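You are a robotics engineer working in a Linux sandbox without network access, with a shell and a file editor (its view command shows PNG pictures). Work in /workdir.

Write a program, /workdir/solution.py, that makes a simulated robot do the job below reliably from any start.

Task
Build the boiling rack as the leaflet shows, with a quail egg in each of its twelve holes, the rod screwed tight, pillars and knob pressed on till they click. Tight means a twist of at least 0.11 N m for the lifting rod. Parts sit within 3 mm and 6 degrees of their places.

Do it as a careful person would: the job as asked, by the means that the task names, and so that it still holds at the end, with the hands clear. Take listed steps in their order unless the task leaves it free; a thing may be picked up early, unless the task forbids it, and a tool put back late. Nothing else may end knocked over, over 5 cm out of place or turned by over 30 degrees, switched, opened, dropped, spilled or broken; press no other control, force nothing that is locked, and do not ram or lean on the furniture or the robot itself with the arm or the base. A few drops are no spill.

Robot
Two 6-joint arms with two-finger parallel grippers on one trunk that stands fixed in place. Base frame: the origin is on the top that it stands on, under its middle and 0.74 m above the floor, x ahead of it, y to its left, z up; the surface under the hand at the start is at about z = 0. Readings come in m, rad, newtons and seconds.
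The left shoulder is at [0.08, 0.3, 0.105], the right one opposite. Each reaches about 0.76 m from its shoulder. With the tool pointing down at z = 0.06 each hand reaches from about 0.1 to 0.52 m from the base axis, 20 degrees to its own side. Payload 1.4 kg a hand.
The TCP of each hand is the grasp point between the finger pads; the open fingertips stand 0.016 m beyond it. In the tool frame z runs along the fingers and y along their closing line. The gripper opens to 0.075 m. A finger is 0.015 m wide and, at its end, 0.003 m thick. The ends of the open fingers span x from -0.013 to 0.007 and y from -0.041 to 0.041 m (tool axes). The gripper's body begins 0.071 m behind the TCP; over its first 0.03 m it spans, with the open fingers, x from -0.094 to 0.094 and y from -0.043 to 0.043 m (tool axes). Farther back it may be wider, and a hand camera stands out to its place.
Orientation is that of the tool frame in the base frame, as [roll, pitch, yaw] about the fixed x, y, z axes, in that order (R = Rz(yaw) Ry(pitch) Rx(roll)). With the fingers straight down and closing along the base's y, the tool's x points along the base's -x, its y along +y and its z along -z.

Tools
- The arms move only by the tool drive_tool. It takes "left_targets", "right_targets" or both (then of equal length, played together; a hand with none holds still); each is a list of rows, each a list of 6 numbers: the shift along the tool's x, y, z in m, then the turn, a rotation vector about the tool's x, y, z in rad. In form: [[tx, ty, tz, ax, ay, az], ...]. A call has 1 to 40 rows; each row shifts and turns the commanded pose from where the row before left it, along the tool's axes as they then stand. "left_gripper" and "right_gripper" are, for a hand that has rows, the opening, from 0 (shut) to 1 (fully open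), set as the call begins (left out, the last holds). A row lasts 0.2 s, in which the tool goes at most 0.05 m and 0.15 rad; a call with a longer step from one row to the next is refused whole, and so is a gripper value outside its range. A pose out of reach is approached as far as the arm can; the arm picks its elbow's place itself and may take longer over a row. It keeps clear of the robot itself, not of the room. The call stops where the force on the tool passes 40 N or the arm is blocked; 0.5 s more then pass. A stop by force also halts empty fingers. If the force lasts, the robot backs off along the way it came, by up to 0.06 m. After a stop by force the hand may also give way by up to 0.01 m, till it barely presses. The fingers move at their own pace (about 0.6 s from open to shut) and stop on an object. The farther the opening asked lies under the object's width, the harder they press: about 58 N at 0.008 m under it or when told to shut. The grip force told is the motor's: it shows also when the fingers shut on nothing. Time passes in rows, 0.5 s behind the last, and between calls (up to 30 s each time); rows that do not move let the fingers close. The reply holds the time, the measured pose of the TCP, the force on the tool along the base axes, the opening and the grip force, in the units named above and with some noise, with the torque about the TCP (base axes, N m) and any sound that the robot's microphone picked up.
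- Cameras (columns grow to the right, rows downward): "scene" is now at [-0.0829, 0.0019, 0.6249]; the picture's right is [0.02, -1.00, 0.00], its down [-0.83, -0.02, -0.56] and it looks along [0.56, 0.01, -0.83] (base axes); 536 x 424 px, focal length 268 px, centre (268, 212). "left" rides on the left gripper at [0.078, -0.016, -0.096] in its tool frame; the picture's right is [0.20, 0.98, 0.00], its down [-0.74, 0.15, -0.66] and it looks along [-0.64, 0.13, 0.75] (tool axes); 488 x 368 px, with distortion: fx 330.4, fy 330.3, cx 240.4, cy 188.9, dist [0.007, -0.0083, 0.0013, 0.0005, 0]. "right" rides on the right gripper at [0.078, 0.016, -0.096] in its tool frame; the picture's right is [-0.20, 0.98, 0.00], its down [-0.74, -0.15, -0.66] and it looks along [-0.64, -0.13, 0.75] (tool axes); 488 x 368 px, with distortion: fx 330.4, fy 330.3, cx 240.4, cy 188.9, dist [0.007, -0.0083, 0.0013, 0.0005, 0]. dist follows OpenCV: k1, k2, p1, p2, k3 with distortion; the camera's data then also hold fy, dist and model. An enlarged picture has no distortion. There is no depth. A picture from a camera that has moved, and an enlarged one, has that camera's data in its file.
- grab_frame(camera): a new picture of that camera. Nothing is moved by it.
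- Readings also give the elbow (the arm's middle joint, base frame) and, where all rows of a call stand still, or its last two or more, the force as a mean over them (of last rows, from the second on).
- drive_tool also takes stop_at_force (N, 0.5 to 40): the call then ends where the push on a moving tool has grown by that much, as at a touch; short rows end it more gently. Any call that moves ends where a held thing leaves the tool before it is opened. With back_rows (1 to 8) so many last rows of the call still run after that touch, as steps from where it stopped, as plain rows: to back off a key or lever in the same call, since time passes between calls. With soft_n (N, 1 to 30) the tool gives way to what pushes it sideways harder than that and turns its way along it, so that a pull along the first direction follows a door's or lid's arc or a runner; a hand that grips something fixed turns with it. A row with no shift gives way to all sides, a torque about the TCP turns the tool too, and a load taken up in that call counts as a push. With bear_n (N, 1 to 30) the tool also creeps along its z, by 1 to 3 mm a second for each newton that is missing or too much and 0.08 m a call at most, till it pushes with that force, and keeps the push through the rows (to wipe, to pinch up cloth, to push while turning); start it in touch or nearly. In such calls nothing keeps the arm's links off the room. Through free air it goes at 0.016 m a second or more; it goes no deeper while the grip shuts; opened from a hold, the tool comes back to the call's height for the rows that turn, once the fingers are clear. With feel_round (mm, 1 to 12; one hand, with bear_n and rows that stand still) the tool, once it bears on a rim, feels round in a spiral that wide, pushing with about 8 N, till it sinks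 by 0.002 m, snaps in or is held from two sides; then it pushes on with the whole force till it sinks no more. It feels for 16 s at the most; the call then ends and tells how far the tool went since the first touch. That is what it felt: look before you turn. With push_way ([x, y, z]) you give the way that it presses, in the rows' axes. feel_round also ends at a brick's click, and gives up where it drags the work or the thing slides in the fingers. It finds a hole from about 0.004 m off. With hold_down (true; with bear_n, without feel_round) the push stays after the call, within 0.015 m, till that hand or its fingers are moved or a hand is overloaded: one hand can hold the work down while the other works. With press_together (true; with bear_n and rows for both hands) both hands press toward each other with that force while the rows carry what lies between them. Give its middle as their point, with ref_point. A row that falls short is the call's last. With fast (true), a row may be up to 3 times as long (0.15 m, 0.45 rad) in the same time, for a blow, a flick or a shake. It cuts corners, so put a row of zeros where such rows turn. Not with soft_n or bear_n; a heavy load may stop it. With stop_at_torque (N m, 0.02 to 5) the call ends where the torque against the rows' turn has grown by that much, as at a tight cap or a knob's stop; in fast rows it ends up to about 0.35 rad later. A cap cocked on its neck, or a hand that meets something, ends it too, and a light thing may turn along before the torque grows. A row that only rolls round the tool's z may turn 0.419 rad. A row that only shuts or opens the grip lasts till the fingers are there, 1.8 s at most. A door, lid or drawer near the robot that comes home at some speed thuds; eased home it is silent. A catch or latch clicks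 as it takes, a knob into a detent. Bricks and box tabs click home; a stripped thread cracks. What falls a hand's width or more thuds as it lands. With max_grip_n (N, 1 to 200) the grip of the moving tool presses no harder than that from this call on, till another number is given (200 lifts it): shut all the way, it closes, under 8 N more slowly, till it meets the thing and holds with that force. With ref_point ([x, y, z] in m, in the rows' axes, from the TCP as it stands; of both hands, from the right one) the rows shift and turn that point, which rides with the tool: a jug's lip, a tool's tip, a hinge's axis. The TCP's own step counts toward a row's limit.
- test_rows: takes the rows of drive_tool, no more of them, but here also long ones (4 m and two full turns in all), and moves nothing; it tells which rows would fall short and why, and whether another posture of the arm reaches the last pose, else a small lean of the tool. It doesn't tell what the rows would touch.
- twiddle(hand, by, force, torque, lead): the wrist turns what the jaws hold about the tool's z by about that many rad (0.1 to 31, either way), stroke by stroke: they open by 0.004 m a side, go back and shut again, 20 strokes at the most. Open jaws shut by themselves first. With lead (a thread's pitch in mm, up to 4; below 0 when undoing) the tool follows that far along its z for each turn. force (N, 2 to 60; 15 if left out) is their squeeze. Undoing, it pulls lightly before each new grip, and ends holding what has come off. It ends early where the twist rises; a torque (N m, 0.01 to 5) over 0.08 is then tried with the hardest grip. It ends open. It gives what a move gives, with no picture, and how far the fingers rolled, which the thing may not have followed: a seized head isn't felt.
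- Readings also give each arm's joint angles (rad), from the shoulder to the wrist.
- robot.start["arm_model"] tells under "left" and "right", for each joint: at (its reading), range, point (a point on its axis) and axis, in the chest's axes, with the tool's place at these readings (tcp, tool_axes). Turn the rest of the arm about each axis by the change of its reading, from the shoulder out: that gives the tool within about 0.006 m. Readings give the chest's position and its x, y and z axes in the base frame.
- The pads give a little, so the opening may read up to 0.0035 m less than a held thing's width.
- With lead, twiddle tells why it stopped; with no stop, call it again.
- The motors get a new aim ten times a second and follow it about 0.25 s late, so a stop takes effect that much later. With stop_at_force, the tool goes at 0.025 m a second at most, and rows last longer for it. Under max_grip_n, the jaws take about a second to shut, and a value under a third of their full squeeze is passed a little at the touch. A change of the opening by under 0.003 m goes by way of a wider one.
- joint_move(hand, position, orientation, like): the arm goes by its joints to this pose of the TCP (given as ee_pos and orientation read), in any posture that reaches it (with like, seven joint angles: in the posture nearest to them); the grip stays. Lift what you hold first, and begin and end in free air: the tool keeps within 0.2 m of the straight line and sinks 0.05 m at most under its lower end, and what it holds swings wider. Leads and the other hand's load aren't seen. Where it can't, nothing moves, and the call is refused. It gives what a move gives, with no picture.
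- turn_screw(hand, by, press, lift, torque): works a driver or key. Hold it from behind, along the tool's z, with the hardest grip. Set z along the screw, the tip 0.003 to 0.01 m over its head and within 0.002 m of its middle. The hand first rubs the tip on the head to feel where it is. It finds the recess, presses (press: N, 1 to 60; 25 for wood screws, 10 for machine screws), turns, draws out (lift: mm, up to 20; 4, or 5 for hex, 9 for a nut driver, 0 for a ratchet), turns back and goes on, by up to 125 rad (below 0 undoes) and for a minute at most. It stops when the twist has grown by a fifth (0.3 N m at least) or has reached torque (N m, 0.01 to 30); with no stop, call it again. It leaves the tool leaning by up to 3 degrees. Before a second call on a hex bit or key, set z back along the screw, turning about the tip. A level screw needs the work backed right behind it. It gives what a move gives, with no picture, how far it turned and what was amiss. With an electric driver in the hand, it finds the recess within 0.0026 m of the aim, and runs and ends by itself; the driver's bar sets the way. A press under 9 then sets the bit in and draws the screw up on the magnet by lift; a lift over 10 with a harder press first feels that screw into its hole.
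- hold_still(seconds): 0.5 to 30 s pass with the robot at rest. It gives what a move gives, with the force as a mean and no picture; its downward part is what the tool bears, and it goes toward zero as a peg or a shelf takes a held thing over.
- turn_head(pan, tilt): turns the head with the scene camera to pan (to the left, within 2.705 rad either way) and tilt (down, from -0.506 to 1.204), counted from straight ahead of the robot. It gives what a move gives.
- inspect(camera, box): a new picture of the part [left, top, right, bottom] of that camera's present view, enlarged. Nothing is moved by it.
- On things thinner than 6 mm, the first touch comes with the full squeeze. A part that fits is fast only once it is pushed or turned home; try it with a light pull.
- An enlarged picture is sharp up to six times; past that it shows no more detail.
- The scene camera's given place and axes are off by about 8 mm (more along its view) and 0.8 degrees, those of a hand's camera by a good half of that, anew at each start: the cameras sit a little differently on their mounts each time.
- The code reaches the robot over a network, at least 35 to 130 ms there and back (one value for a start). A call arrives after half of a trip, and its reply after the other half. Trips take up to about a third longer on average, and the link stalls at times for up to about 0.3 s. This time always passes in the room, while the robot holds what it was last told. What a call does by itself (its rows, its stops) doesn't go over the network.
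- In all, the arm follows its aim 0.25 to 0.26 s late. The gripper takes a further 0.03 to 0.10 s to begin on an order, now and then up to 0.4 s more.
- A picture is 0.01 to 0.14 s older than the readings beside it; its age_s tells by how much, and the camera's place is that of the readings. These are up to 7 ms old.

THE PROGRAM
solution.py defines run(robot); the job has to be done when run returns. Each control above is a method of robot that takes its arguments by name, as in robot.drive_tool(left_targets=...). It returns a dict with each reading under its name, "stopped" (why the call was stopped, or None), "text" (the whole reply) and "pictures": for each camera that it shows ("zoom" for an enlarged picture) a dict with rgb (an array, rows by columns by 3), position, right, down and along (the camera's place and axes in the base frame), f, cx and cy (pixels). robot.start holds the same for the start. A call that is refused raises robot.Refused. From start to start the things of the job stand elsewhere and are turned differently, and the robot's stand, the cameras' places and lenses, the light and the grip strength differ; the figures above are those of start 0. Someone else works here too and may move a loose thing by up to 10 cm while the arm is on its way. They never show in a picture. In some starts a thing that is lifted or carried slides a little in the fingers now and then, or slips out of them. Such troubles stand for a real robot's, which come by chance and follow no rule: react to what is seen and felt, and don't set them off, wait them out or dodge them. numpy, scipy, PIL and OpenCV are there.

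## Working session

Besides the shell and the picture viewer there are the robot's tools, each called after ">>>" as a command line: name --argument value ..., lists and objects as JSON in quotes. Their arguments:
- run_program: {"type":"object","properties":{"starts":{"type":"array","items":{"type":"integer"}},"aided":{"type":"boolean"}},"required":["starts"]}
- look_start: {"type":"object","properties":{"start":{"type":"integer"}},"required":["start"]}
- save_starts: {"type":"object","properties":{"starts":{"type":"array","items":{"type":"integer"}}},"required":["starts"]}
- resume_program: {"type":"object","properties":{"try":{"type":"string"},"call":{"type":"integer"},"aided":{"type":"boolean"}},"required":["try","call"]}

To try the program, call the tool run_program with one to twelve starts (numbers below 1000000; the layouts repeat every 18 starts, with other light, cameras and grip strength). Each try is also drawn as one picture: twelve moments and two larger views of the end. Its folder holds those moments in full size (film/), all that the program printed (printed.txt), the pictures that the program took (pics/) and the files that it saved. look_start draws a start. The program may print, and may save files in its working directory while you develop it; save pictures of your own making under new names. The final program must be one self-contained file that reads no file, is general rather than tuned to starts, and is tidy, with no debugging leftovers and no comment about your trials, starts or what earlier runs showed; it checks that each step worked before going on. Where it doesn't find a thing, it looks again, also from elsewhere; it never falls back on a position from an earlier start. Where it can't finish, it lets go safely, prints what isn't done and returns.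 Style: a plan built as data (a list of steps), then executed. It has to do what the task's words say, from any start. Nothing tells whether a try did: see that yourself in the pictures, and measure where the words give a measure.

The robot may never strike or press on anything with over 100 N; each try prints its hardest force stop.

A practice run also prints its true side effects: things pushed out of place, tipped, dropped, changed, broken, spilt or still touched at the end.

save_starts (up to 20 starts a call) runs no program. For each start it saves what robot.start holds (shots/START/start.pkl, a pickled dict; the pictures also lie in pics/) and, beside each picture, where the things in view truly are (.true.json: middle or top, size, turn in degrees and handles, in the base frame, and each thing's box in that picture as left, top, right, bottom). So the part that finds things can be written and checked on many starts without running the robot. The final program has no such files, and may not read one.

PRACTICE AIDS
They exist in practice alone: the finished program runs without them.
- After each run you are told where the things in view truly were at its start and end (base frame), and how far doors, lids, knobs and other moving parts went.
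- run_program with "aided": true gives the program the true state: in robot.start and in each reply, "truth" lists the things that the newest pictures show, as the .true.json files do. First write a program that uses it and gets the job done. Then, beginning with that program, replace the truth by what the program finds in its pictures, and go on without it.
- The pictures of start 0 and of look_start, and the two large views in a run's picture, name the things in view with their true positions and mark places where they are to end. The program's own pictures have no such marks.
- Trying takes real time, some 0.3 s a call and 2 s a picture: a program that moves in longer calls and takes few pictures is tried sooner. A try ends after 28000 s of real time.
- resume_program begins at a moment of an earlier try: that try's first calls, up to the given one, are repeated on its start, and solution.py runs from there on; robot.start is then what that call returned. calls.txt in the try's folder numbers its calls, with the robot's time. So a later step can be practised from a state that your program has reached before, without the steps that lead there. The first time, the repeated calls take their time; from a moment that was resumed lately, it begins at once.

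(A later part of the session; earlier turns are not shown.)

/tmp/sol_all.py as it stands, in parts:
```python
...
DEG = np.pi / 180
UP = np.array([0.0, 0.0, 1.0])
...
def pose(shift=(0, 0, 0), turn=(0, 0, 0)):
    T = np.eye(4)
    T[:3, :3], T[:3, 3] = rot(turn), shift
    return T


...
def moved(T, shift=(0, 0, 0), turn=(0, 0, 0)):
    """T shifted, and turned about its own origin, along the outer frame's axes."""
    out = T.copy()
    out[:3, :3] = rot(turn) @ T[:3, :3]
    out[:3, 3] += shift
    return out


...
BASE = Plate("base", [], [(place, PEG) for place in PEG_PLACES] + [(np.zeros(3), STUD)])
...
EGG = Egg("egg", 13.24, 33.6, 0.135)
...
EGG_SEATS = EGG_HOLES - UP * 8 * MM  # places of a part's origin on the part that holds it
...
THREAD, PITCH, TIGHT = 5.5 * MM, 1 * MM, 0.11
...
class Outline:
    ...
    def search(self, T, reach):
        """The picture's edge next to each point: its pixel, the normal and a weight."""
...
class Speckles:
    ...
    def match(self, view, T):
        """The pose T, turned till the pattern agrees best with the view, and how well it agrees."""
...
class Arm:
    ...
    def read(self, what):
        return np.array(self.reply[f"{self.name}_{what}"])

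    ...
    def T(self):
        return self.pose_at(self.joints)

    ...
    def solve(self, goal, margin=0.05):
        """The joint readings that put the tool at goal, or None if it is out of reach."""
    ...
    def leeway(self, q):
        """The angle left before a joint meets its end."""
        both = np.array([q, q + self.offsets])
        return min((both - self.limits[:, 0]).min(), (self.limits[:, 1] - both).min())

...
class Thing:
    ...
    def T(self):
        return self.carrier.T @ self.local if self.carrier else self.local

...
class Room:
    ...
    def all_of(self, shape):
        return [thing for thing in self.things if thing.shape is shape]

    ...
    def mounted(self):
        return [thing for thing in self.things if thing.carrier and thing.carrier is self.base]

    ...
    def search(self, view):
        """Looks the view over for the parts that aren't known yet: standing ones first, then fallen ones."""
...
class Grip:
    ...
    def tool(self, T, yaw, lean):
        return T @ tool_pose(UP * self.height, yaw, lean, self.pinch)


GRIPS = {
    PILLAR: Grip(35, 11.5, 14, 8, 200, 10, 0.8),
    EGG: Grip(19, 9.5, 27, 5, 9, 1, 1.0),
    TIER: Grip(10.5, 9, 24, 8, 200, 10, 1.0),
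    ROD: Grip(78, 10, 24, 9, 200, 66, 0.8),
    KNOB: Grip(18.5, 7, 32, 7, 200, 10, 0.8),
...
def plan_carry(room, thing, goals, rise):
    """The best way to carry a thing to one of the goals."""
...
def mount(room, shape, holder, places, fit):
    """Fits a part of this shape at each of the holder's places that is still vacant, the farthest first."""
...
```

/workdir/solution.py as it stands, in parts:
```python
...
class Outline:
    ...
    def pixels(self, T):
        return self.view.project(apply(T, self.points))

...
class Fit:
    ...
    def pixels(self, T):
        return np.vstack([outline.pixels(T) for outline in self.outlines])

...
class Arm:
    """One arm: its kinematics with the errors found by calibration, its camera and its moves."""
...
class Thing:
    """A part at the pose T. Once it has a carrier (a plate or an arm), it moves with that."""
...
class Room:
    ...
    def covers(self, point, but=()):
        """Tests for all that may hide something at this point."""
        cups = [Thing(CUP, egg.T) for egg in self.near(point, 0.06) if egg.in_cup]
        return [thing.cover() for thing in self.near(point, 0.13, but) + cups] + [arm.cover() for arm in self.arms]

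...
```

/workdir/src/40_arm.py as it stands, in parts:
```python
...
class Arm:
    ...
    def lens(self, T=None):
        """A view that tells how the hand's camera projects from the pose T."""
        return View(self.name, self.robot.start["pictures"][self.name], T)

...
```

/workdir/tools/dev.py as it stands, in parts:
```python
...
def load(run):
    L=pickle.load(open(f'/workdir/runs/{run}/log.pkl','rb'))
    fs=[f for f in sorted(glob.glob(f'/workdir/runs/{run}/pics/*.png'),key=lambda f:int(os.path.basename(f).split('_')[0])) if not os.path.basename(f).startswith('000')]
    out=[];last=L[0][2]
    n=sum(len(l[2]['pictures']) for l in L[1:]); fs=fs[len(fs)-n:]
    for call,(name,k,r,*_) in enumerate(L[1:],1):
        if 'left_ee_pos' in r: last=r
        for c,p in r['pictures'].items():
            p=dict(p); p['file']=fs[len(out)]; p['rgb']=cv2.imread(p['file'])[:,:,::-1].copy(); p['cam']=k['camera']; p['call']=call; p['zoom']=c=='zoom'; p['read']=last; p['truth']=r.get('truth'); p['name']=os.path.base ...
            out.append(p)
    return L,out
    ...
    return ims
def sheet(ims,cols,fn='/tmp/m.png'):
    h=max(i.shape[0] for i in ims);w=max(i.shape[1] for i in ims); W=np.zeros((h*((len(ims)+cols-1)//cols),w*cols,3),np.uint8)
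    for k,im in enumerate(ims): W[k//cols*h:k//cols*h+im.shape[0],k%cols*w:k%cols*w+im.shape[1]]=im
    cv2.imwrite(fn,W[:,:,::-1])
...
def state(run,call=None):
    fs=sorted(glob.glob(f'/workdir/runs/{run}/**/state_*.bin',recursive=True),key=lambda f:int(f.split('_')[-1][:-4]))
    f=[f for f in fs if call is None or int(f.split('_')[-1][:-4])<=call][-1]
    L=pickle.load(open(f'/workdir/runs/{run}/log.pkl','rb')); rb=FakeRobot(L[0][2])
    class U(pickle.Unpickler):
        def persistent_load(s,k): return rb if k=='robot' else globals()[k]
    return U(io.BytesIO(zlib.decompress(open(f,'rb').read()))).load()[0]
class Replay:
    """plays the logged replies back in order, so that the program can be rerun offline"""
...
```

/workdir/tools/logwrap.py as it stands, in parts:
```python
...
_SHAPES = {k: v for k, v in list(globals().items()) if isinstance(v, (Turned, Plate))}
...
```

```bash
cd /workdir && cat > tools/brief.py <<'E'
import sys,re,glob
for d in sorted(glob.glob(f'/workdir/runs/{sys.argv[1]}*'),key=lambda d:int(d.split('start')[-1])):
    L=open(d+'/printed.txt').read().split('\n'); print('==',d.split('/')[-1],[l for l in L if l.startswith('real')])
    eggs=[];tr=''
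    for i,l in enumerate(L):
        if 'TRUTH fresh' in l: tr=l.split('LEAN')[-1].strip()
        if 'EGG LEFT' in l: eggs.append('%.1f/%s'%(float(l.split('EGG LEFT')[1].split()[0]),tr))
        if 'MOUNTED egg' in l: eggs.append('|')
        if re.search(r'Trouble|Not done|Error|Traceback|aren.t clear|REFOUND|TIGHT|CHECK|  File',l) or (l.startswith('   [') and 'snap' not in l) or re.search(r'travel.*cost ([2-9]|\d\d)',l): print('  ',re.sub(r'\s+',' ',l)[:int(sys.argv[2]) if len(sys.argv)>2 else 170])
    print('   eggs',' '.join(eggs))
E
python3 tools/brief.py 019
```

```text
== 019_start36 ['real 1690 cpu 122 calls 735']
    90: travel right option 16 cost 8.665
    [338 drive_tool] left hand out of reach, approached as far as the arm can: row 3 (row 3: the arm would meet the robot's body; short by 0.007 m and 0.0 rad)
    [451 drive_tool] stopped in row 14 (left hand): the torque grew by the amount asked; the commanded pose is now the measured one
    [458 drive_tool] stopped in row 18 (left hand): the torque grew by the amount asked; the commanded pose is now the measured one
    564: TIGHT [ 0.57 -0.1 0. ] ['snap']
    654: travel right option 16 cost 2.357
    [687 drive_tool] left hand out of reach, approached as far as the arm can: row 2 (row 2: the arm would meet the robot's body; short by 0.011 m and 0.0 rad)
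   eggs 1.0/1 | 0.8/1 | 1.2/0 | 2.4/3 | 0.5/0 | 0.7/0 | 2.3/4 | 1.4/2 | 2.6/1 | 1.8/3 | 1.5/2 | 0.5/1 |
== 019_start37 ['real 986 cpu 248 calls 491']
   Trouble in the step 'stand six eggs in the base': the egg can't be brought to its place as it is held
    336: REFOUND base [ 1.33 0.42 0. -0. -0. -120.23]
    340: REFOUND upper tier [-0.02 -0.02 0. 0. 0. 0. ]
   Trouble in the step 'stand six eggs in the base': the egg can't be brought to its place as it is held
    375: REFOUND base [-0.09 0. 0. 0. 0. 0. ]
    379: REFOUND upper tier [ 0. 0. 0. 0. 0. -0.]
   Trouble in the step 'stand six eggs in the base': the egg can't be brought to its place as it is held
    412: REFOUND base [ 0.05 -0. 0. 0. 0. -0. ]
    416: REFOUND upper tier [-0.01 -0.01 0. 0. 0. -0. ]
   Trouble in the step 'stand six eggs in the base': the egg can't be brought to its place as it is held
    451: REFOUND base [-0.01 0. 0. 0. 0. -0. ]
    455: REFOUND upper tier [0.04 0.01 0. 0. 0. 0.01]
   Trouble in the step 'stand six eggs in the base': the egg can't be brought to its place as it is held
   Not done: stand six eggs in the base
   Not done: lay the upper tier on the pillars
   Not done: set the rod through the hub
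   Not done: screw the rod tight
   Not done: stand six eggs in the upper tier
   Not done: press the knob onto the rod
   eggs 
== 019_start41 ['real 2797 cpu 562 calls 1145']
   Trouble in the step 'lay the upper tier on the pillars': the head camera doesn't find the base
    487: REFOUND base [-1.21 -0.97 0. 0. 0. -0.06]
    [671 drive_tool] stopped in row 13 (right hand): the torque grew by the amount asked; the commanded pose is now the measured one
    [696 drive_tool] stopped in row 3 (right hand): the torque grew by the amount asked; the commanded pose is now the measured one
    [712 drive_tool] stopped in row 3 (right hand): the torque grew by the amount asked; the commanded pose is now the measured one
    [730 drive_tool] stopped in row 3 (right hand): the torque grew by the amount asked; the commanded pose is now the measured one
    858: TIGHT [ 0.43 -0.69 0. ] ['snap']
   Trouble in the step 'stand six eggs in the upper tier': the egg isn't where it should be
    944: REFOUND upper tier [-0.65 0.37 0. 0. 0. 0.02]
   Trouble in the step 'stand six eggs in the upper tier': the egg isn't where it should be
    1019: REFOUND upper tier [-1.27 -0.68 0. 0. 0. -0.02]
   Trouble in the step 'stand six eggs in the upper tier': the egg isn't where it should be
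    1055: REFOUND upper tier [-0.15 0.14 0. 0. 0. 0.03]
   eggs 0.5/0 | 0.7/0 | 0.4/3 | 0.3/4 | 1.3/1 | 11.6/0 1.3/2 | 0.7/0 | 1.0/2 | 1.6/0 | 1.9/4 | 0.4/3 | 1.9/1 |
== 019_start43 ['real 2082 cpu 189 calls 924']
   Trouble in the step 'look the table over': the left hand's camera doesn't find the plates
   Trouble in the step 'stand six eggs in the base': the egg isn't where it should be
    405: REFOUND base [ 0.18 -1.17 0. 0. 0. -0.13]
    409: REFOUND upper tier [ 0.05 0.02 0. 0. 0. -0. ]
   Trouble in the step 'set the rod through the hub': the rod isn't where it should be
    509: REFOUND upper tier [ 0.39 0.55 0. 0. 0. -0.06]
    [588 drive_tool] stopped in row 3 (right hand): the torque grew by the amount asked; the commanded pose is now the measured one
    [597 drive_tool] stopped in row 3 (right hand): the torque grew by the amount asked; the commanded pose is now the measured one
    [674 drive_tool] stopped in row 8 (right hand): the torque grew by the amount asked; the commanded pose is now the measured one
    752: TIGHT [-0.05 0.58 0. ] ['snap']
   eggs 1.1/0 | 3.5/3 | 1.2/0 | 0.5/0 | 0.7/1 | 0.7/0 | 1.1/0 | 0.1/1 | 2.3/1 | 1.9/3 | 0.4/1 |
```

View /workdir/runs/019_start43/film.png

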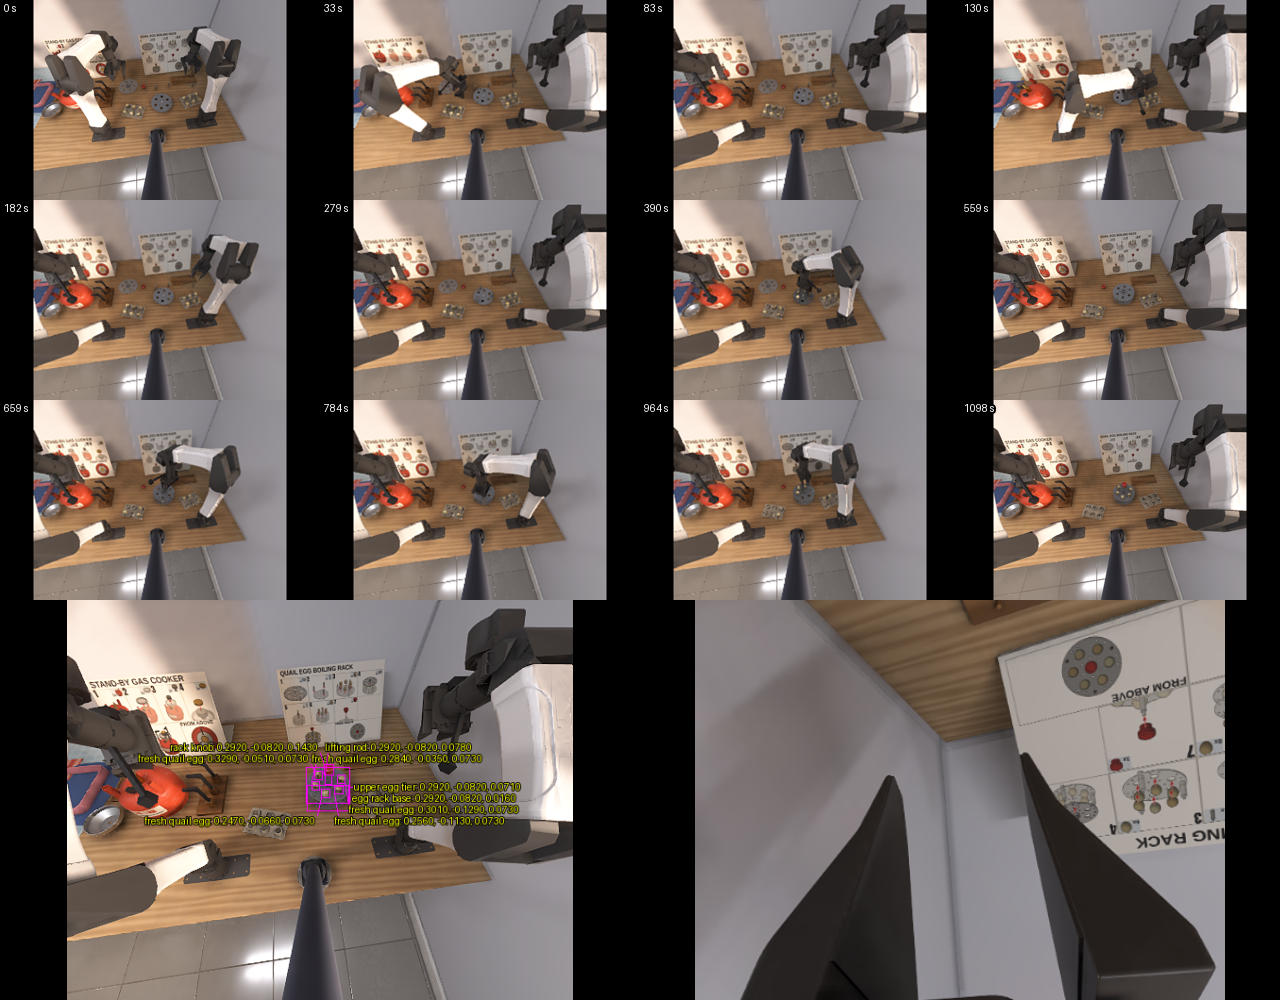

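```bash
cd /workdir && cat > tools/show.sh <<'E'
#!/bin/bash
# show.sh RUN FROM TO : log lines between two call numbers
awk -v a=$2 -v b=$3 '{ if (match($0,/^ +\[?[0-9]+[: ]/)) { s=substr($0,RSTART,RLENGTH); gsub(/[^0-9]/,"",s); n=s+0 } if (n>=a && n<=b) print }' /workdir/runs/$1/printed.txt | grep -v "${4:-candidate}" | tr -s ' ' | cut -c1-${5:-175}
E
chmod +x tools/show.sh; tools/show.sh 019_start43 30 70; echo ...; tools/show.sh 019_start43 392 403; echo ...; tools/show.sh 019_start43 498 507
```

```text
 36: viewpoints left 265
 39: sight base share 0.997 360 [48.28 -8.89 -6.61 0.86 3.61 -7.53]
 42: sight upper tier share 1.0 397 [-8.91 -2.57 -1.57 -1.7 2.96 -0.6 ]
 45: sight base share 0.984 365 [ 43.59 -17.05 -3.87 -0.52 3.47 -7.84]
 48: sight upper tier share 0.977 374 [ -8.77 -2.85 -12.81 -1.23 2.96 -1.05]
 51: sight base share 0.973 362 [ 49.12 -10.07 -17.75 1.56 2.81 -8.13]
 54: sight upper tier share 1.0 425 [-14.04 -2.21 -8.49 -1.04 3.67 -0.59]
 57: sight upper tier share 1.0 399 [ -9.14 5.91 -16.73 0.74 3.58 -1.04]
 60: sight base share 0.967 352 [ 43.91 -10.39 -7.36 0.93 3.48 -7.67]
 63: sight base share 0.992 378 [51.78 -3.23 -7.81 2.16 2.79 -7.42]
 66: sight upper tier share 0.995 408 [-9.34 9.1 -9.03 0.68 3.71 -0.55]
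 67: calibrated left misfit [61.07 25.42 76.21 20.05 79.64 39.77 27.04 68.19 59.08 21.68] off [ 8. 7.17 -25.57 -7.59 3.77 8.56] sag [ 0. -0.02 1.62 -1.29 0.28 0. ] shift [-30.
 67: calibrated left misfit [70.35 32.8 80.15 17.12 40.97 22.34 68.06 66.08 22.29] off [ 7.93 6.33 0.3 -12.26 3.55 8.27] sag [ 0. -0.11 0.33 -0.22 0.4 0. ] shift [-23.38 49.68
 67: calibrated left misfit [70.85 30.2 12.84 32.74 19.48 84.6 68.87 21.09] off [ 7.19 5.61 -7.07 -5.58 3.43 7.46] sag [ 0. -0.07 0.45 -0.69 0.16 0. ] shift [-20.34 44.56 44.7
 67: calibrated left misfit [77.48 32.93 8.01 36.76 17.01 72.18 10.75] off [ 6.21 3.99 -3.21 -4.29 2.99 6.74] sag [ 0. -0.03 0.2 -0.67 0.09 0. ] shift [-15.66 37.82 29.11] mou
 67: calibrated left misfit [ 4.75 7.77 14. 5.24 101.05 6.96] off [ 2.74 -0.63 -4.29 0.93 2.36 3.38] sag [0. 0.04 0.01 0.14 0.05 0. ] shift [ -5.01 11.58 -14.5 ] mount [ 76.44
Trouble in the step 'look the table over': the left hand's camera doesn't find the plates
...
 393: line up [0.51 0.29] air 4.402 turn [-0.02 -0.25 0. ]
 395: set in [-0.11 -0.25 0.2 ] turn [-0.07 -0.07 0. ] lag 3.768 slop 3.719
 397: see egg share 0.388 62 agree 0.34 off [-0.34 -0.88 -0.22 0. 0. 0. ] pinch [0.69 0.71 8.02]
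Trouble in the step 'stand six eggs in the base': the egg isn't where it should be
...
 498: see rod share 0.584 206 agree 0.371 off [-0.83 0.15 -0.26 -0. 0. 0. ] pinch [ 0.4 -1.15 10.71]
 498: pick error [ 0.4 -1.15 0.71]
 499: gripped 23.2 58.4
 501: see rod share 0.399 129 agree 0.304 off [-0.54 -0.1 0.56 -0.26 -0.18 -0. ] pinch [ 1.03 -0.55 10.01]
Trouble in the step 'set the rod through the hub': the rod isn't where it should be
```

```bash
cd /workdir && cat > tools/stats.py <<'E'
import sys,re,glob,numpy as np
from collections import defaultdict
np.set_printoptions(precision=2,suppress=True,linewidth=200)
D=defaultdict(list)
for d in sorted(glob.glob(f'/workdir/runs/{sys.argv[1]}*')):
    for l in open(d+'/printed.txt'):
        m=re.search(r'(\d+): see (.*) share ([\d.]+) (\d+) agree ([-\d.]+)',l)
        if m: D[m[2]].append((float(m[3]),float(m[5]),int(m[4]),d.split('start')[-1],int(m[1])))
        m=re.search(r'(\d+): (sight .*) share ([\d.]+) (\d+)',l) or re.search(r'(\d+): (head sees \D*) ([\d.]+) (\d+)',l)
        if m: D[m[2]].append((float(m[3]),0,int(m[4]),d.split('start')[-1],int(m[1])))
for k,v in D.items():
    a=np.array([x[:3] for x in v]); print(k,len(v),'share',np.percentile(a[:,0],[0,5,25,50]),'agree',np.percentile(a[:,1],[0,5,25,50]),'count',a[:,2].min()); print('    ',' '.join(f'{x[3]}:{x[4]}({x[0]:.2f},{x[1]:.2f})' for x in sorted(v)[:8]))
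E
python3 tools/stats.py 019; tools/show.sh 019_start41 476 484; echo ...;  tools/show.sh 019_start41 925 941
```

```text
sight upper tier 121 share [0.45 0.92 0.96 0.98] agree [0. 0. 0. 0.] count 87.0
     43:111(0.45,0.00) 43:834(0.70,0.00) 43:836(0.72,0.00) 36:657(0.79,0.00) 43:748(0.87,0.00) 43:746(0.90,0.00) 41:773(0.92,0.00) 43:683(0.92,0.00)
sight base 57 share [0.5  0.85 0.96 0.98] agree [0. 0. 0. 0.] count 63.0
     36:274(0.50,0.00) 36:270(0.52,0.00) 36:282(0.78,0.00) 37:136(0.87,0.00) 36:90(0.91,0.00) 37:151(0.92,0.00) 37:160(0.94,0.00) 36:93(0.94,0.00)
pillar 95 share [0.42 0.52 0.67 0.72] agree [0.34 0.38 0.44 0.48] count 138.0
     36:101(0.42,0.34) 41:238(0.46,0.36) 37:231(0.48,0.38) 37:229(0.50,0.40) 41:216(0.51,0.34) 36:99(0.52,0.35) 37:227(0.55,0.39) 41:236(0.57,0.40)
egg 261 share [0.33 0.64 0.79 0.85] agree [0.26 0.47 0.56 0.61] count 41.0
     41:1047(0.33,0.29) 41:1011(0.34,0.27) 43:397(0.39,0.34) 41:936(0.40,0.40) 41:448(0.41,0.27) 41:450(0.41,0.26) 41:468(0.42,0.39) 41:447(0.54,0.34)
upper tier 21 share [0.88 0.91 0.97 0.99] agree [0.59 0.61 0.62 0.7 ] count 277.0
     43:452(0.88,0.59) 41:619(0.91,0.61) 43:483(0.92,0.61) 41:610(0.95,0.61) 36:383(0.96,0.62) 36:372(0.97,0.61) 36:369(0.97,0.64) 41:478(0.98,0.63)
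head sees base 4 share [0.31 0.39 0.69 0.89] agree [0. 0. 0. 0.] count 77.0
     41:479(0.31,0.00) 36:370(0.82,0.00) 41:608(0.95,0.00) 43:450(0.97,0.00)
head sees upper tier 24 share [0.72 0.73 0.76 0.86] agree [0. 0. 0. 0.] count 252.0
     41:617(0.72,0.00) 41:615(0.73,0.00) 41:611(0.75,0.00) 41:613(0.76,0.00) 36:373(0.76,0.00) 36:377(0.76,0.00) 36:375(0.77,0.00) 36:379(0.77,0.00)
rod 100 share [0.4  0.57 0.73 0.79] agree [0.3  0.38 0.44 0.51] count 129.0
     43:501(0.40,0.30) 36:390(0.48,0.41) 36:394(0.55,0.40) 36:392(0.55,0.38) 36:388(0.55,0.32) 43:494(0.57,0.41) 43:498(0.58,0.37) 43:496(0.59,0.42)
knob 24 share [0.62 0.63 0.69 0.8 ] agree [0.45 0.46 0.48 0.54] count 346.0
     41:1109(0.62,0.45) 41:1105(0.63,0.46) 36:729(0.65,0.55) 41:1113(0.65,0.46) 41:1111(0.65,0.47) 36:710(0.67,0.47) 41:1107(0.70,0.47) 36:708(0.73,0.49)
 476: gripped 22.5 53.5
 478: see upper tier share 0.976 320 agree 0.627 off [-0.01 0. 0.02 -0.01 0. -0.01] pinch [0.83 0.42 9.82]
 479: head sees base 0.308 77 [-1.27 -0.98 0.12 -0. 0.02 -0.09]
Trouble in the step 'lay the upper tier on the pillars': the head camera doesn't find the base
...
 925: set in [-1. -0.49 1.25] turn [-0.18 0.08 0. ] lag 2.792 slop 4.116
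 927: see egg share 0.69 100 agree 0.603 off [-0.66 -0.47 0.87 0. 0. -0. ] pinch [-1.78 0.27 8.28]
 927: speckles 1.577 0.88
 927: TRUTH fresh quail egg [0.349, -0.199, 0.073] yaw 93.0 tilt 90 [0.056, 0.09] LEAN 0
 927: EGG LEFT 1.577 None
 928: MOUNTED egg None
 928: plan egg [ 0.25 -0.52 0.02] 1.631 right [300. 0.] [ 0.35 -0.3 0.06]
 930: see egg share 0.966 144 agree 0.623 off [-1.01 0.63 1.27 -0. -0. -0. ] pinch [ 4.11 -0.81 55.14]
 932: see egg share 0.79 132 agree 0.626 off [ 0.97 -0.21 0.66 -0. -0. -0. ] pinch [-0.81 0.26 7.73]
 932: pick error [-0.81 0.26 -1.77]
 934: see egg share 0.82 137 agree 0.639 off [-0.29 0.42 -0.6 -0. -0. -0. ] pinch [-1.79 0.32 7.61]
 934: speckles 0.0 0.98
 934: pick error [-1.78 0.32 -1.9 ]
 936: see egg share 0.395 66 agree 0.403 off [-0.05 0.28 -0.38 0. -0. -0. ] pinch [-0.16 -0.51 9.45]
Trouble in the step 'stand six eggs in the upper tier': the egg isn't where it should be
```

```bash
cd /workdir && cat > tools/pic.py <<'E'
# pic.py COLS SCALE RUN START:CALL ... : the pictures taken at these calls
import sys,glob,pickle,os,cv2,numpy as np
cols,scale,run=int(sys.argv[1]),float(sys.argv[2]),sys.argv[3]; cache={}; ims=[]
def files(s):
    if s not in cache:
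        d=f'/workdir/runs/{run}_start{s}'; L=pickle.load(open(d+'/log.pkl','rb'))
        fs=[f for f in sorted(glob.glob(d+'/pics/*.png'),key=lambda f:int(os.path.basename(f).split('_')[0])) if not os.path.basename(f).startswith('000')]
        calls=[i for i,l in enumerate(L) if i and l[2]['pictures']]; cache[s]=dict(zip(calls,fs[len(fs)-len(calls):])),L
    return cache[s]
for a in sys.argv[4:]:
    s,c=a.rstrip('r').split(':'); F,L=files(s); c=max(k for k in F if k<=int(c)); im=cv2.resize(cv2.imread(F[c]),None,fx=scale,fy=scale,interpolation=cv2.INTER_AREA if scale<1 else cv2.INTER_CUBIC)
    if 'fit' in L[c][2] and not a.endswith('r'):
        for p,ok in zip(*L[c][2]['fit']): cv2.circle(im,tuple(np.round(((p+.5)*scale-.5)*8).astype(int)),6,(0,255,0) if ok else (255,0,255),-1,cv2.LINE_AA,3)
    cv2.putText(im,f'{s}:{c}',(4,14),0,0.5,(0,255,255),1); ims.append(im)
h=max(i.shape[0] for i in ims);w=max(i.shape[1] for i in ims); W=np.zeros((h*((len(ims)+cols-1)//cols),w*cols,3),np.uint8)
for k,im in enumerate(ims): W[k//cols*h:k//cols*h+im.shape[0],k%cols*w:k%cols*w+im.shape[1]]=im
cv2.imwrite('/tmp/m.png',W)
E
python3 tools/pic.py 4 0.75 019 41:934 41:936 41:1011 41:1047 43:397 41:448 41:468 43:501 36:101 41:479 36:274 43:834
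```

```text
(no output)
```

View /tmp/m.png

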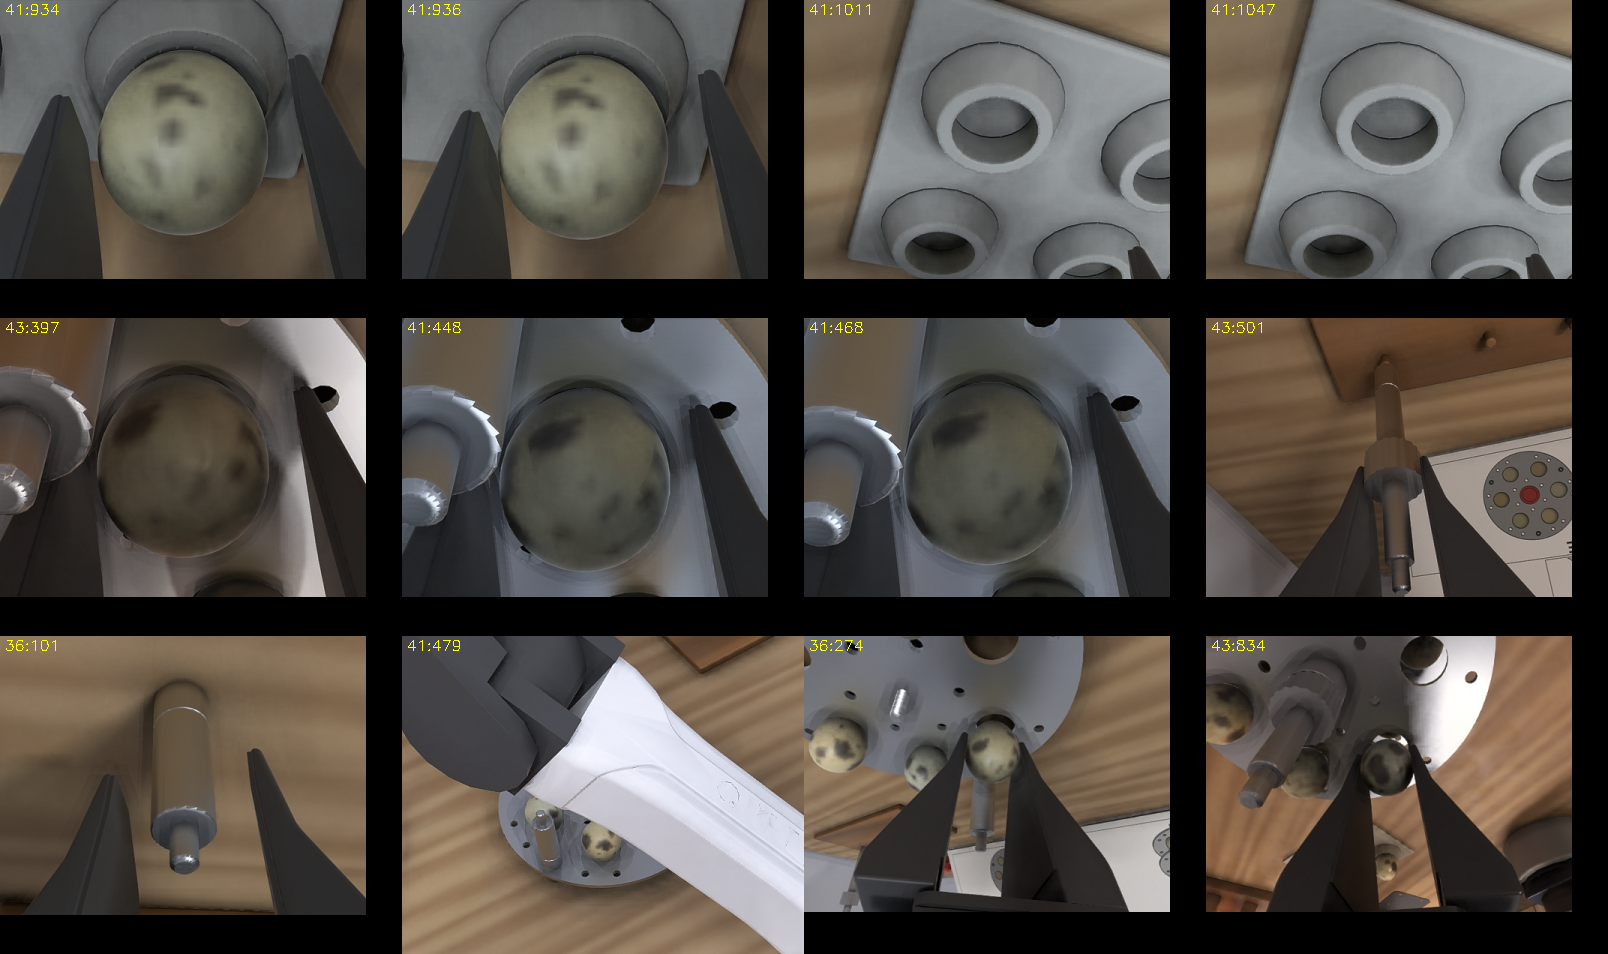

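```bash
cd /workdir && export OMP_NUM_THREADS=1 && cat >> tools/logwrap.py <<'E'
def _name(shape): return next(k for k, v in _SHAPES.items() if v is shape)
_tc, _ac, _locate, _sight = Thing.cover, Arm.cover, locate, sight_plate
def _thing_cover(self, *a):
    f = _tc(self, *a); f.desc = (_name(self.shape), self.T); return f
def _arm_cover(self, *a):
    f = _ac(self, *a); f.desc = (self.side, self.T, self.width); return f
Thing.cover, Arm.cover = _thing_cover, _arm_cover
def locate(view, shape, T, span, give, covers=(), **k):
    fit = _locate(view, shape, T, span, give, covers, **k)
    _R.log[-1][2]["case"] = dict(viewT=view.T, shape=_name(shape), T=T, span=span, give=give, covers=[c.desc for c in covers], fitT=fit.T)
    if fit.outlines: _R.log[-1][2]["fit"] = fit.pixels(fit.T).astype(np.float32), fit.matched
    return fit
def sight_plate(room, arm, plate, view, rough=False):
    _R.log[-1][2]["plate"] = dict(viewT=view.T, shape=_name(plate.shape), T=plate.T, rough=rough, covers=[c.desc for c in room.covers(plate.middle, but=[plate])])
    return _sight(room, arm, plate, view, rough)
E
cat > tools/replay.py <<'E'
# reruns a try offline with the present logwrap, to enrich its log.pkl
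exec(open('/workdir/tools/dev.py').read())
import contextlib
for run in sys.argv[1:]:
    d=f'/workdir/runs/{run}'; rb=Replay(run)
    for l in rb.L[1:]:
        for p in l[2]['pictures'].values(): p.pop('read'); p.pop('truth')
    g={'__name__':'sol'}; exec(open(d+'/solution.py').read().split('# ---- development only')[0]+open('/workdir/tools/logwrap.py').read(),g)
    os.makedirs('/tmp/rp'+run,exist_ok=True); os.chdir('/tmp/rp'+run)
    with contextlib.redirect_stdout(open('out.txt','w')): g['run'](rb)
    print(run,rb.i,len(rb.L)-1)
    if rb.i==len(rb.L)-1: os.system(f'cp log.pkl {d}/log.pkl')
E
(python3 tools/replay.py 019_start41 > /tmp/r1.txt 2>&1 &) ; (python3 tools/replay.py 019_start43 019_start36 019_start37 > /tmp/r2.txt 2>&1 &)
for s in 36 41 43; do echo == $s; grep "STROKE\|fine\|stroke\|stopped" runs/019_start$s/printed.txt | tr -s ' ' | sed 's/; the commanded.*//; s/drive_tool. stopped in//; s/: the torque grew by the amount asked//' | awk '/fine/{printf "(%s %s %s)", $3,$5,$9; next} {printf "\n%s ", $0}' ; echo; done
```

```text
== 36

 423: stroke left [ 60. 0. 210.] 
 435: STROKE left 5.588 free 29 twist 0.064 force [ 1.5 -2.7 5.4] 
 442: STROKE left 5.672 free 29 twist 0.054 force [ 0.6 -2.6 4.4] 
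 [451  row 14 (left hand) 
 [458  row 18 (left hand) 
 469: STROKE left 4.368 free 29 twist 0.064 force [ 2.3 -3.8 7.3] 
 478: STROKE left 3.915 free 29 twist 0.051 force [ 2.5 -1.6 4.7] 
 489: STROKE left 3.043 free 29 twist 0.041 force [ 2.1 -1.4 4.6] 
 496: STROKE left 2.086 free 29 twist 0.105 force [ 2.7 -4.7 6.2] 
 503: STROKE left 1.71 free 29 twist 0.086 force [ 2.1 -3.2 4.4] 
 510: STROKE left 1.698 free 29 twist 0.063 force [ 1.8 -1.6 4.1] 
 517: STROKE left 0.797 free 24 twist 0.064 force [ 1.7 -1.6 4. ] (-180.0 0.096 -0.336)(-187.5 0.086 0.109)(-195.0 0.104 -0.022)(-202.5 0.054 -0.005)(-210.0 0.072 -0.036)
 538: STROKE left -0.035 free 1 twist -0.001 force [ 2.9 -1.8 6.8] (-7.5 0.063 -0.248)(-15.0 0.052 0.24)(-22.5 0.063 -0.233)(-30.0 0.053 -0.008)(-37.5 0.044 -0.009)(-45.0 0.096 0.071)(-52.5 0.187 -0.368)(-60.0 0.201 -1.424)(-67.5 0.202 -0.707)(-75.0 0.282 -0.215)(-82.5 0.35 -4.821)
== 41

 660: stroke right [120. 0. 225.] 
 [671  row 13 (right hand) 
 680: STROKE left 5.749 free 31 twist -0.0 force [ 0.7 -1.5 5.3] 
 689: STROKE left 4.87 free 31 twist 0.032 force [2.4 0.9 7.6] 
 [696  row 3 (right hand) 
 703: STROKE left 4.753 free 31 twist 0.061 force [-0.5 -1.5 6.5] 
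 [712  row 3 (right hand) 
 721: STROKE left 3.718 free 31 twist 0.061 force [ 1. -0.4 5.7] 
 [730  row 3 (right hand) 
 737: STROKE left 3.073 free 31 twist 0.061 force [2.9 0.8 6.1] 
 744: STROKE left 2.239 free 31 twist 0.059 force [0.9 0.5 5.4] 
 753: STROKE left 1.741 free 31 twist 0.084 force [ 1.7 -1.1 7. ] 
 762: STROKE left 1.324 free 31 twist 0.041 force [ 0.9 -0.3 5.7] 
 771: STROKE left -0.004 free 1 twist 0.03 force [1.9 1. 6.3] (-7.5 0.034 -0.049)(-15.0 0.036 0.055)(-22.5 0.034 -0.128)(-30.0 0.035 -0.129)(-37.5 0.035 -0.081)(-45.0 0.084 0.048)(-52.5 0.055 0.055)(-60.0 0.027 -0.064)(-67.5 0.059 0.121)(-75.0 0.038 -0.13)(-82.5 0.049 0.052)(-90.0 0.067 0.059)(-97.5 0.056 -0.03)(-105.0 0.089 -0.022)(-112.5 0.061 -0.021)(-120.0 0.072 0.028)(-127.5 0.045 0.026)(-135.0 0.073 0.0)(-142.5 0.094 -0.092)(-150.0 0.055 0.115)(-157.5 0.061 -0.052)(-165.0 0.09 -0.053)(-172.5 0.091 0.092)(-180.0 0.06 0.034)(-187.5 0.063 0.221)(-195.0 0.056 -0.176)(-202.5 0.062 0.18)(-210.0 0.08 -0.16)(-217.5 0.055 0.083)(-225.0 0.06 0.049)
 838: STROKE left 0.029 free 1 twist -0.01 force [1.3 1.5 8. ] (-7.5 0.088 -0.135)(-15.0 0.049 -0.364)(-22.5 0.058 0.046)(-30.0 0.169 -0.024)(-37.5 0.14 0.009)(-45.0 0.171 -0.15)(-52.5 0.26 0.126)(-60.0 0.34 -5.839)
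== 43

 568: stroke right [150. 0. 210.] 
 579: STROKE left 5.23 free 29 twist 0.09 force [2.7 1.1 5.4] 
 [588  row 3 (right hand) 
 [597  row 3 (right hand) 
 604: STROKE left 5.189 free 29 twist 0.061 force [1.5 1. 4.8] 
 613: STROKE left 4.098 free 29 twist 0.09 force [4.7 2.3 7.8] 
 622: STROKE left 3.914 free 29 twist 0.072 force [1.4 1.7 5.1] 
 633: STROKE left 3.384 free 29 twist 0.08 force [1.3 0.2 4.8] 
 642: STROKE left 2.73 free 29 twist 0.076 force [3.5 1.9 6.3] 
 649: STROKE left 2.285 free 29 twist 0.062 force [0.2 0.8 5.6] 
 656: STROKE left 1.683 free 29 twist 0.074 force [3.3 2.1 6.3] 
 665: STROKE left 0.988 free 29 twist 0.052 force [1.3 0.8 6.5] 
 [674  row 8 (right hand) 
 681: STROKE left 0.364 free 4 twist 0.09 force [-1.8 -2.2 3. ] (-30.0 0.079 -0.172)(-37.5 0.028 0.041)(-45.0 0.108 -0.069)(-52.5 0.059 0.056)(-60.0 0.078 -0.053)(-67.5 0.089 0.097)(-75.0 0.059 -0.139)(-82.5 0.075 0.144)(-90.0 0.08 0.031)(-97.5 0.069 -0.112)(-105.0 0.081 -0.034)(-112.5 0.038 0.19)(-120.0 0.024 -0.089)(-127.5 0.093 0.076)(-135.0 0.062 -0.009)(-142.5 0.08 -0.054)(-150.0 0.08 -0.085)(-157.5 0.043 0.075)(-165.0 0.042 -0.052)(-172.5 0.071 0.014)(-180.0 0.073 0.229)(-187.5 0.047 -0.27)(-195.0 0.095 0.328)(-202.5 0.148 -0.274)(-210.0 0.218 -0.03)
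 742: STROKE left -0.571 free 1 twist -0.099 force [0.8 2.9 6.4] (-7.5 0.2 -0.171)(-15.0 0.26 -0.134)(-22.5 0.33 -3.151)
```

```bash
cd /workdir && tools/show.sh 019_start37 218 334 'candidate\|line up\|pick error\|press \|speckles 0' 150 | awk '!/plan egg/ || n++<3' | cut -c1-150 | grep -v "see pillar" ; python3 - <<'E'
import pickle
L=pickle.load(open('/workdir/runs/019_start43/log.pkl','rb'))
for l in L[::-1]:
    if l[2].get('truth'):
        print([t for t in l[2]['truth'] if 'rod' in t['name'] or 'knob' in t['name']]); break
E
```

```text
 [219 drive_tool] heard: snap
 221: PRESSED [-0.74 -0.01 1.03] [ 1.77 0.44 -0. ]
 224: TRUTH rack pillar [0.423, -0.039, 0.043] yaw -99.0 tilt 0 [0.015, 0.071] 
 224: LEFT pillar [-0.97 -0.17 0.83] None
 225: MOUNTED pillar None
 225: plan pillar [ 0.43 -0.42 0.03] 1.815 right [345. 0.] [0.32 0.03 0.01]
 232: gripped 12.4 57.2
 245: set in [-0.2 -0.32 -3.78] turn [-0.51 0.21 0. ] lag 0.155 slop 5.016
 [247 drive_tool] heard: snap
 249: PRESSED [-0.13 -0.76 0.65] [-9.91 3.64 0. ]
 252: TRUTH egg rack base [0.355, -0.04, 0.016] yaw -89.0 tilt 0 [0.0, 0.031] 
 252: LEFT pillar [-0.21 -0.65 0.26] None
 253: MOUNTED pillar None
 253: plan pillar [ 0.46 -0.11 0.01] inf
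 253: plan pillar [ 0.46 -0.11 0.01] 11.949 left [180. -48.] [0.15 0. 0. ]
 253: plan pillar [0.15 0. 0.03] 1.311 right [75. 0.] [ 0.33 -0.09 0.01]
 253: plan pillar [ 0.46 -0.11 0.01] 2.565 right [180. -90.] [ 0.22 -0.08 0.01]
 275: gripped 12.8 57.1
 282: plan pillar [ 0.15 -0. 0.03] 1.308 right [75. 0.] [ 0.33 -0.09 0.01]
 290: gripped 12.5 56.7
 301: set in [-0.08 -0.41 -8.51] turn [-0.08 0.48 0. ] lag 3.497 slop 4.14
 303: set in [-0.37 -0.26 -5.4 ] turn [-0.09 0.44 0. ] lag 3.805 slop 4.142
 [306 drive_tool] heard: snap
 308: PRESSED [-0.84 -0.27 1.09] [-2.96 7.18 0. ]
 311: TRUTH rack pillar [0.322, -0.1, 0.043] yaw -178.0 tilt 0 [0.015, 0.071] 
 311: LEFT pillar [-0.47 -0.11 0.28] None
 312: MOUNTED pillar None
 312: saved None
 312: plan egg [0.25 0.14 0.02] 1.786 left [315. 6.] [ 0.4 -0. 0.01]
 315: see egg share 0.838 124 agree 0.563 off [-0.09 -1.23 1.01 -0. -0. 0. ] pinch [ 3.3 -0.27 56.04]
 317: see egg share 0.814 127 agree 0.544 off [ 0.29 -0.61 -0.02 -0. -0. 0. ] pinch [-2.76 1.62 8.08]
 319: see egg share 0.743 124 agree 0.525 off [ 0.06 -0. 0.67 -0. -0. 0. ] pinch [-3.11 1.59 7.44]
 321: see egg share 0.611 102 agree 0.449 off [-0.68 0.56 -0.15 0. 0. 0. ] pinch [0.69 1.31 8.69]
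 323: see egg share 0.653 109 agree 0.475 off [-0. 0.08 0.08 0. 0. -0. ] pinch [0.37 0.89 8.9 ]
 325: see egg share 0.683 114 agree 0.46 off [ 0.19 0.2 0.22 0. 0. -0. ] pinch [-0.38 0.01 9.08]
 325: speckles 1.009 0.971
 326: gripped 25.9 9.9
 328: see egg share 0.812 117 agree 0.535 off [ 0. -0.99 -0.52 -0. -0. -0. ] pinch [-1.13 -0.28 9.77]
Trouble in the step 'stand six eggs in the base': the egg can't be brought to its place as it is held
[{'name': 'lifting rod', 'centre': [0.292, -0.082, 0.078], 'size': [0.024, 0.023, 0.125], 'yaw': -49.0, 'tilt': 0, 'foot_top_z': [0.015, 0.14]}]
```

```bash
cd /workdir && export OMP_NUM_THREADS=1 && cat > /tmp/d4.py <<'E'
exec(open('/workdir/tools/dev.py').read())
def dbg(*a): pass
def dbg_truth(*a): pass
room=state('019_start37',312); rb=Replay('019_start37',312); room.robot=rb
for a in room.arms: a.robot=rb
_pc=posture_costs
def posture_costs(room,arm,thing,T,lean,rise):
    c=_pc(room,arm,thing,T,lean,rise)
    if arm.load: print(lean/DEG,T[:3,3],c, arm.load.local)
    return c
try: mount(room,EGG,BASE,EGG_SEATS,lay_egg)
except Trouble as e: print(e)
print(room.base.T); print([t.local[:3,3] for t in room.mounted()])
L=rb.L
last=None
for i,l in enumerate(L):
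    t=[t['yaw'] for t in l[2].get('truth') or [] if 'fresh' in t['name'] and t['centre'][1]>0.1]
    if len(t)==6 and t!=last: print(i,t); last=t
E
python3 /tmp/d4.py; cat /tmp/r1.txt /tmp/r2.txt
```

```text
4.042599655650537 [ 0.399 -0.004  0.007] [17.869 29.095 37.365 35.254 30.334 25.991    inf    inf    inf    inf    inf    inf    inf    inf    inf 21.381 30.704 32.174 37.822 34.081 27.186    inf    inf    inf] [[-0.695  0.715 -0.07   0.   ]
 [ 0.717  0.697 -0.004 -0.   ]
 [ 0.046 -0.053 -0.998  0.029]
 [ 0.     0.     0.     1.   ]]
the egg can't be brought to its place as it is held
[[ 0.846 -0.534  0.     0.358]
 [ 0.534  0.846  0.    -0.03 ]
 [ 0.     0.     1.     0.015]
 [ 0.     0.     0.     1.   ]]
[array([ 0.059, -0.034,  0.   ]), array([-0.   ,  0.068,  0.   ]), array([-0.059, -0.034,  0.   ])]
0 [149.0, 161.0, 71.0, -155.0, 27.0, -124.0]
326 [146.0, 148.0, 80.0, -164.0, 69.0, -122.0]
327 [146.0, 148.0, 80.0, -164.0, 69.0, -157.0]
328 [146.0, 148.0, 80.0, -164.0, 69.0, -156.0]
329 [146.0, 148.0, 80.0, -164.0, 69.0, -153.0]
330 [146.0, 148.0, 80.0, -164.0, 69.0, -158.0]
331 [146.0, 148.0, 80.0, -164.0, 69.0, 12.0]
483 [146.0, 148.0, 80.0, -164.0, 69.0, -103.0]
485 [146.0, 148.0, 80.0, -164.0, 71.0, -138.0]
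486 [146.0, 148.0, 79.0, -165.0, 78.0, 24.0]
```

```bash
cd /workdir && export OMP_NUM_THREADS=1 && cat > /tmp/d4.py <<'E'
exec(open('/workdir/tools/dev.py').read())
room=state('019_start37',312); arm=room.arms[0]; egg=min(room.all_of(EGG),key=lambda e:norm(e.middle-[.25,.14,0]))
goal=room.base.T@pose(EGG_SEATS[0]); print(goal[:3,3])
np.set_printoptions(precision=2)
for l in (4,6,12): print(posture_costs(room,arm,egg,goal,l*DEG,0.022))
for l in (4,6,12):
  for z in (0,0.022): 
    q=arm.solve(moved(GRIPS[EGG].tool(goal,-75*DEG,l*DEG),UP*z),-1); print(l,z,q,arm.leeway(q))
print(arm.limits.T,arm.offsets)
w=plan_carry(room,egg,[goal],0.022)
print(posture_costs(room,arm,egg,egg.T,6*DEG,0.022))
E
python3 /tmp/d4.py; cat /tmp/r1.txt /tmp/r2.txt
```

```text
[ 0.399 -0.004  0.007]
[34.81 30.29 26.15   inf   inf   inf   inf   inf   inf   inf   inf   inf 22.36 30.55 32.48 38.48 33.69 26.08   inf   inf   inf 18.89 29.98 38.14]
[33.85 30.09 27.41   inf   inf   inf   inf   inf   inf   inf   inf   inf 25.66 30.52 31.86 37.03 33.19 25.34  7.82  1.13  3.79 18.08 29.4  37.35]
[31.28 29.33 34.71   inf   inf   inf   inf   inf   inf   inf   inf   inf 32.47 30.36 30.16 35.87 31.11 19.77  6.37  1.23  3.17 14.32 27.03 34.68]
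4 0 [ 0.74  0.99  0.72  1.39  1.53 -0.04] 0.1499759499640747
4 0.022 [ 0.74  1.02  0.56  1.51  1.53 -0.04] 0.029747978706593958
6 0 [ 0.74  0.92  0.83  1.3   1.53 -0.04] 0.23720901718082033
6 0.022 [ 0.74  0.94  0.71  1.4   1.53 -0.04] 0.1349044755909321
12 0 [ 0.74  0.77  1.1   1.08  1.53 -0.04] 0.4588743287162331
12 0.022 [ 0.74  0.77  1.01  1.16  1.53 -0.04] 0.37318157241424377
[[-2.58 -1.54  0.03 -1.54  0.03 -2.06]
 [ 3.02  2.06  3.05  1.54  3.11  2.06]] [-0.01 -0.02 -0.01 -0.02  0.04  0.03]
   plan egg [0.25 0.14 0.02] 1.786 left [315.   6.] [ 0.4  -0.    0.01]
[0.75 0.84 0.95 1.18 2.36  inf  inf  inf  inf  inf  inf  inf  inf  inf 1.39 1.21 1.29 1.85 1.06 0.73 0.68 0.66 0.66 0.69]
```

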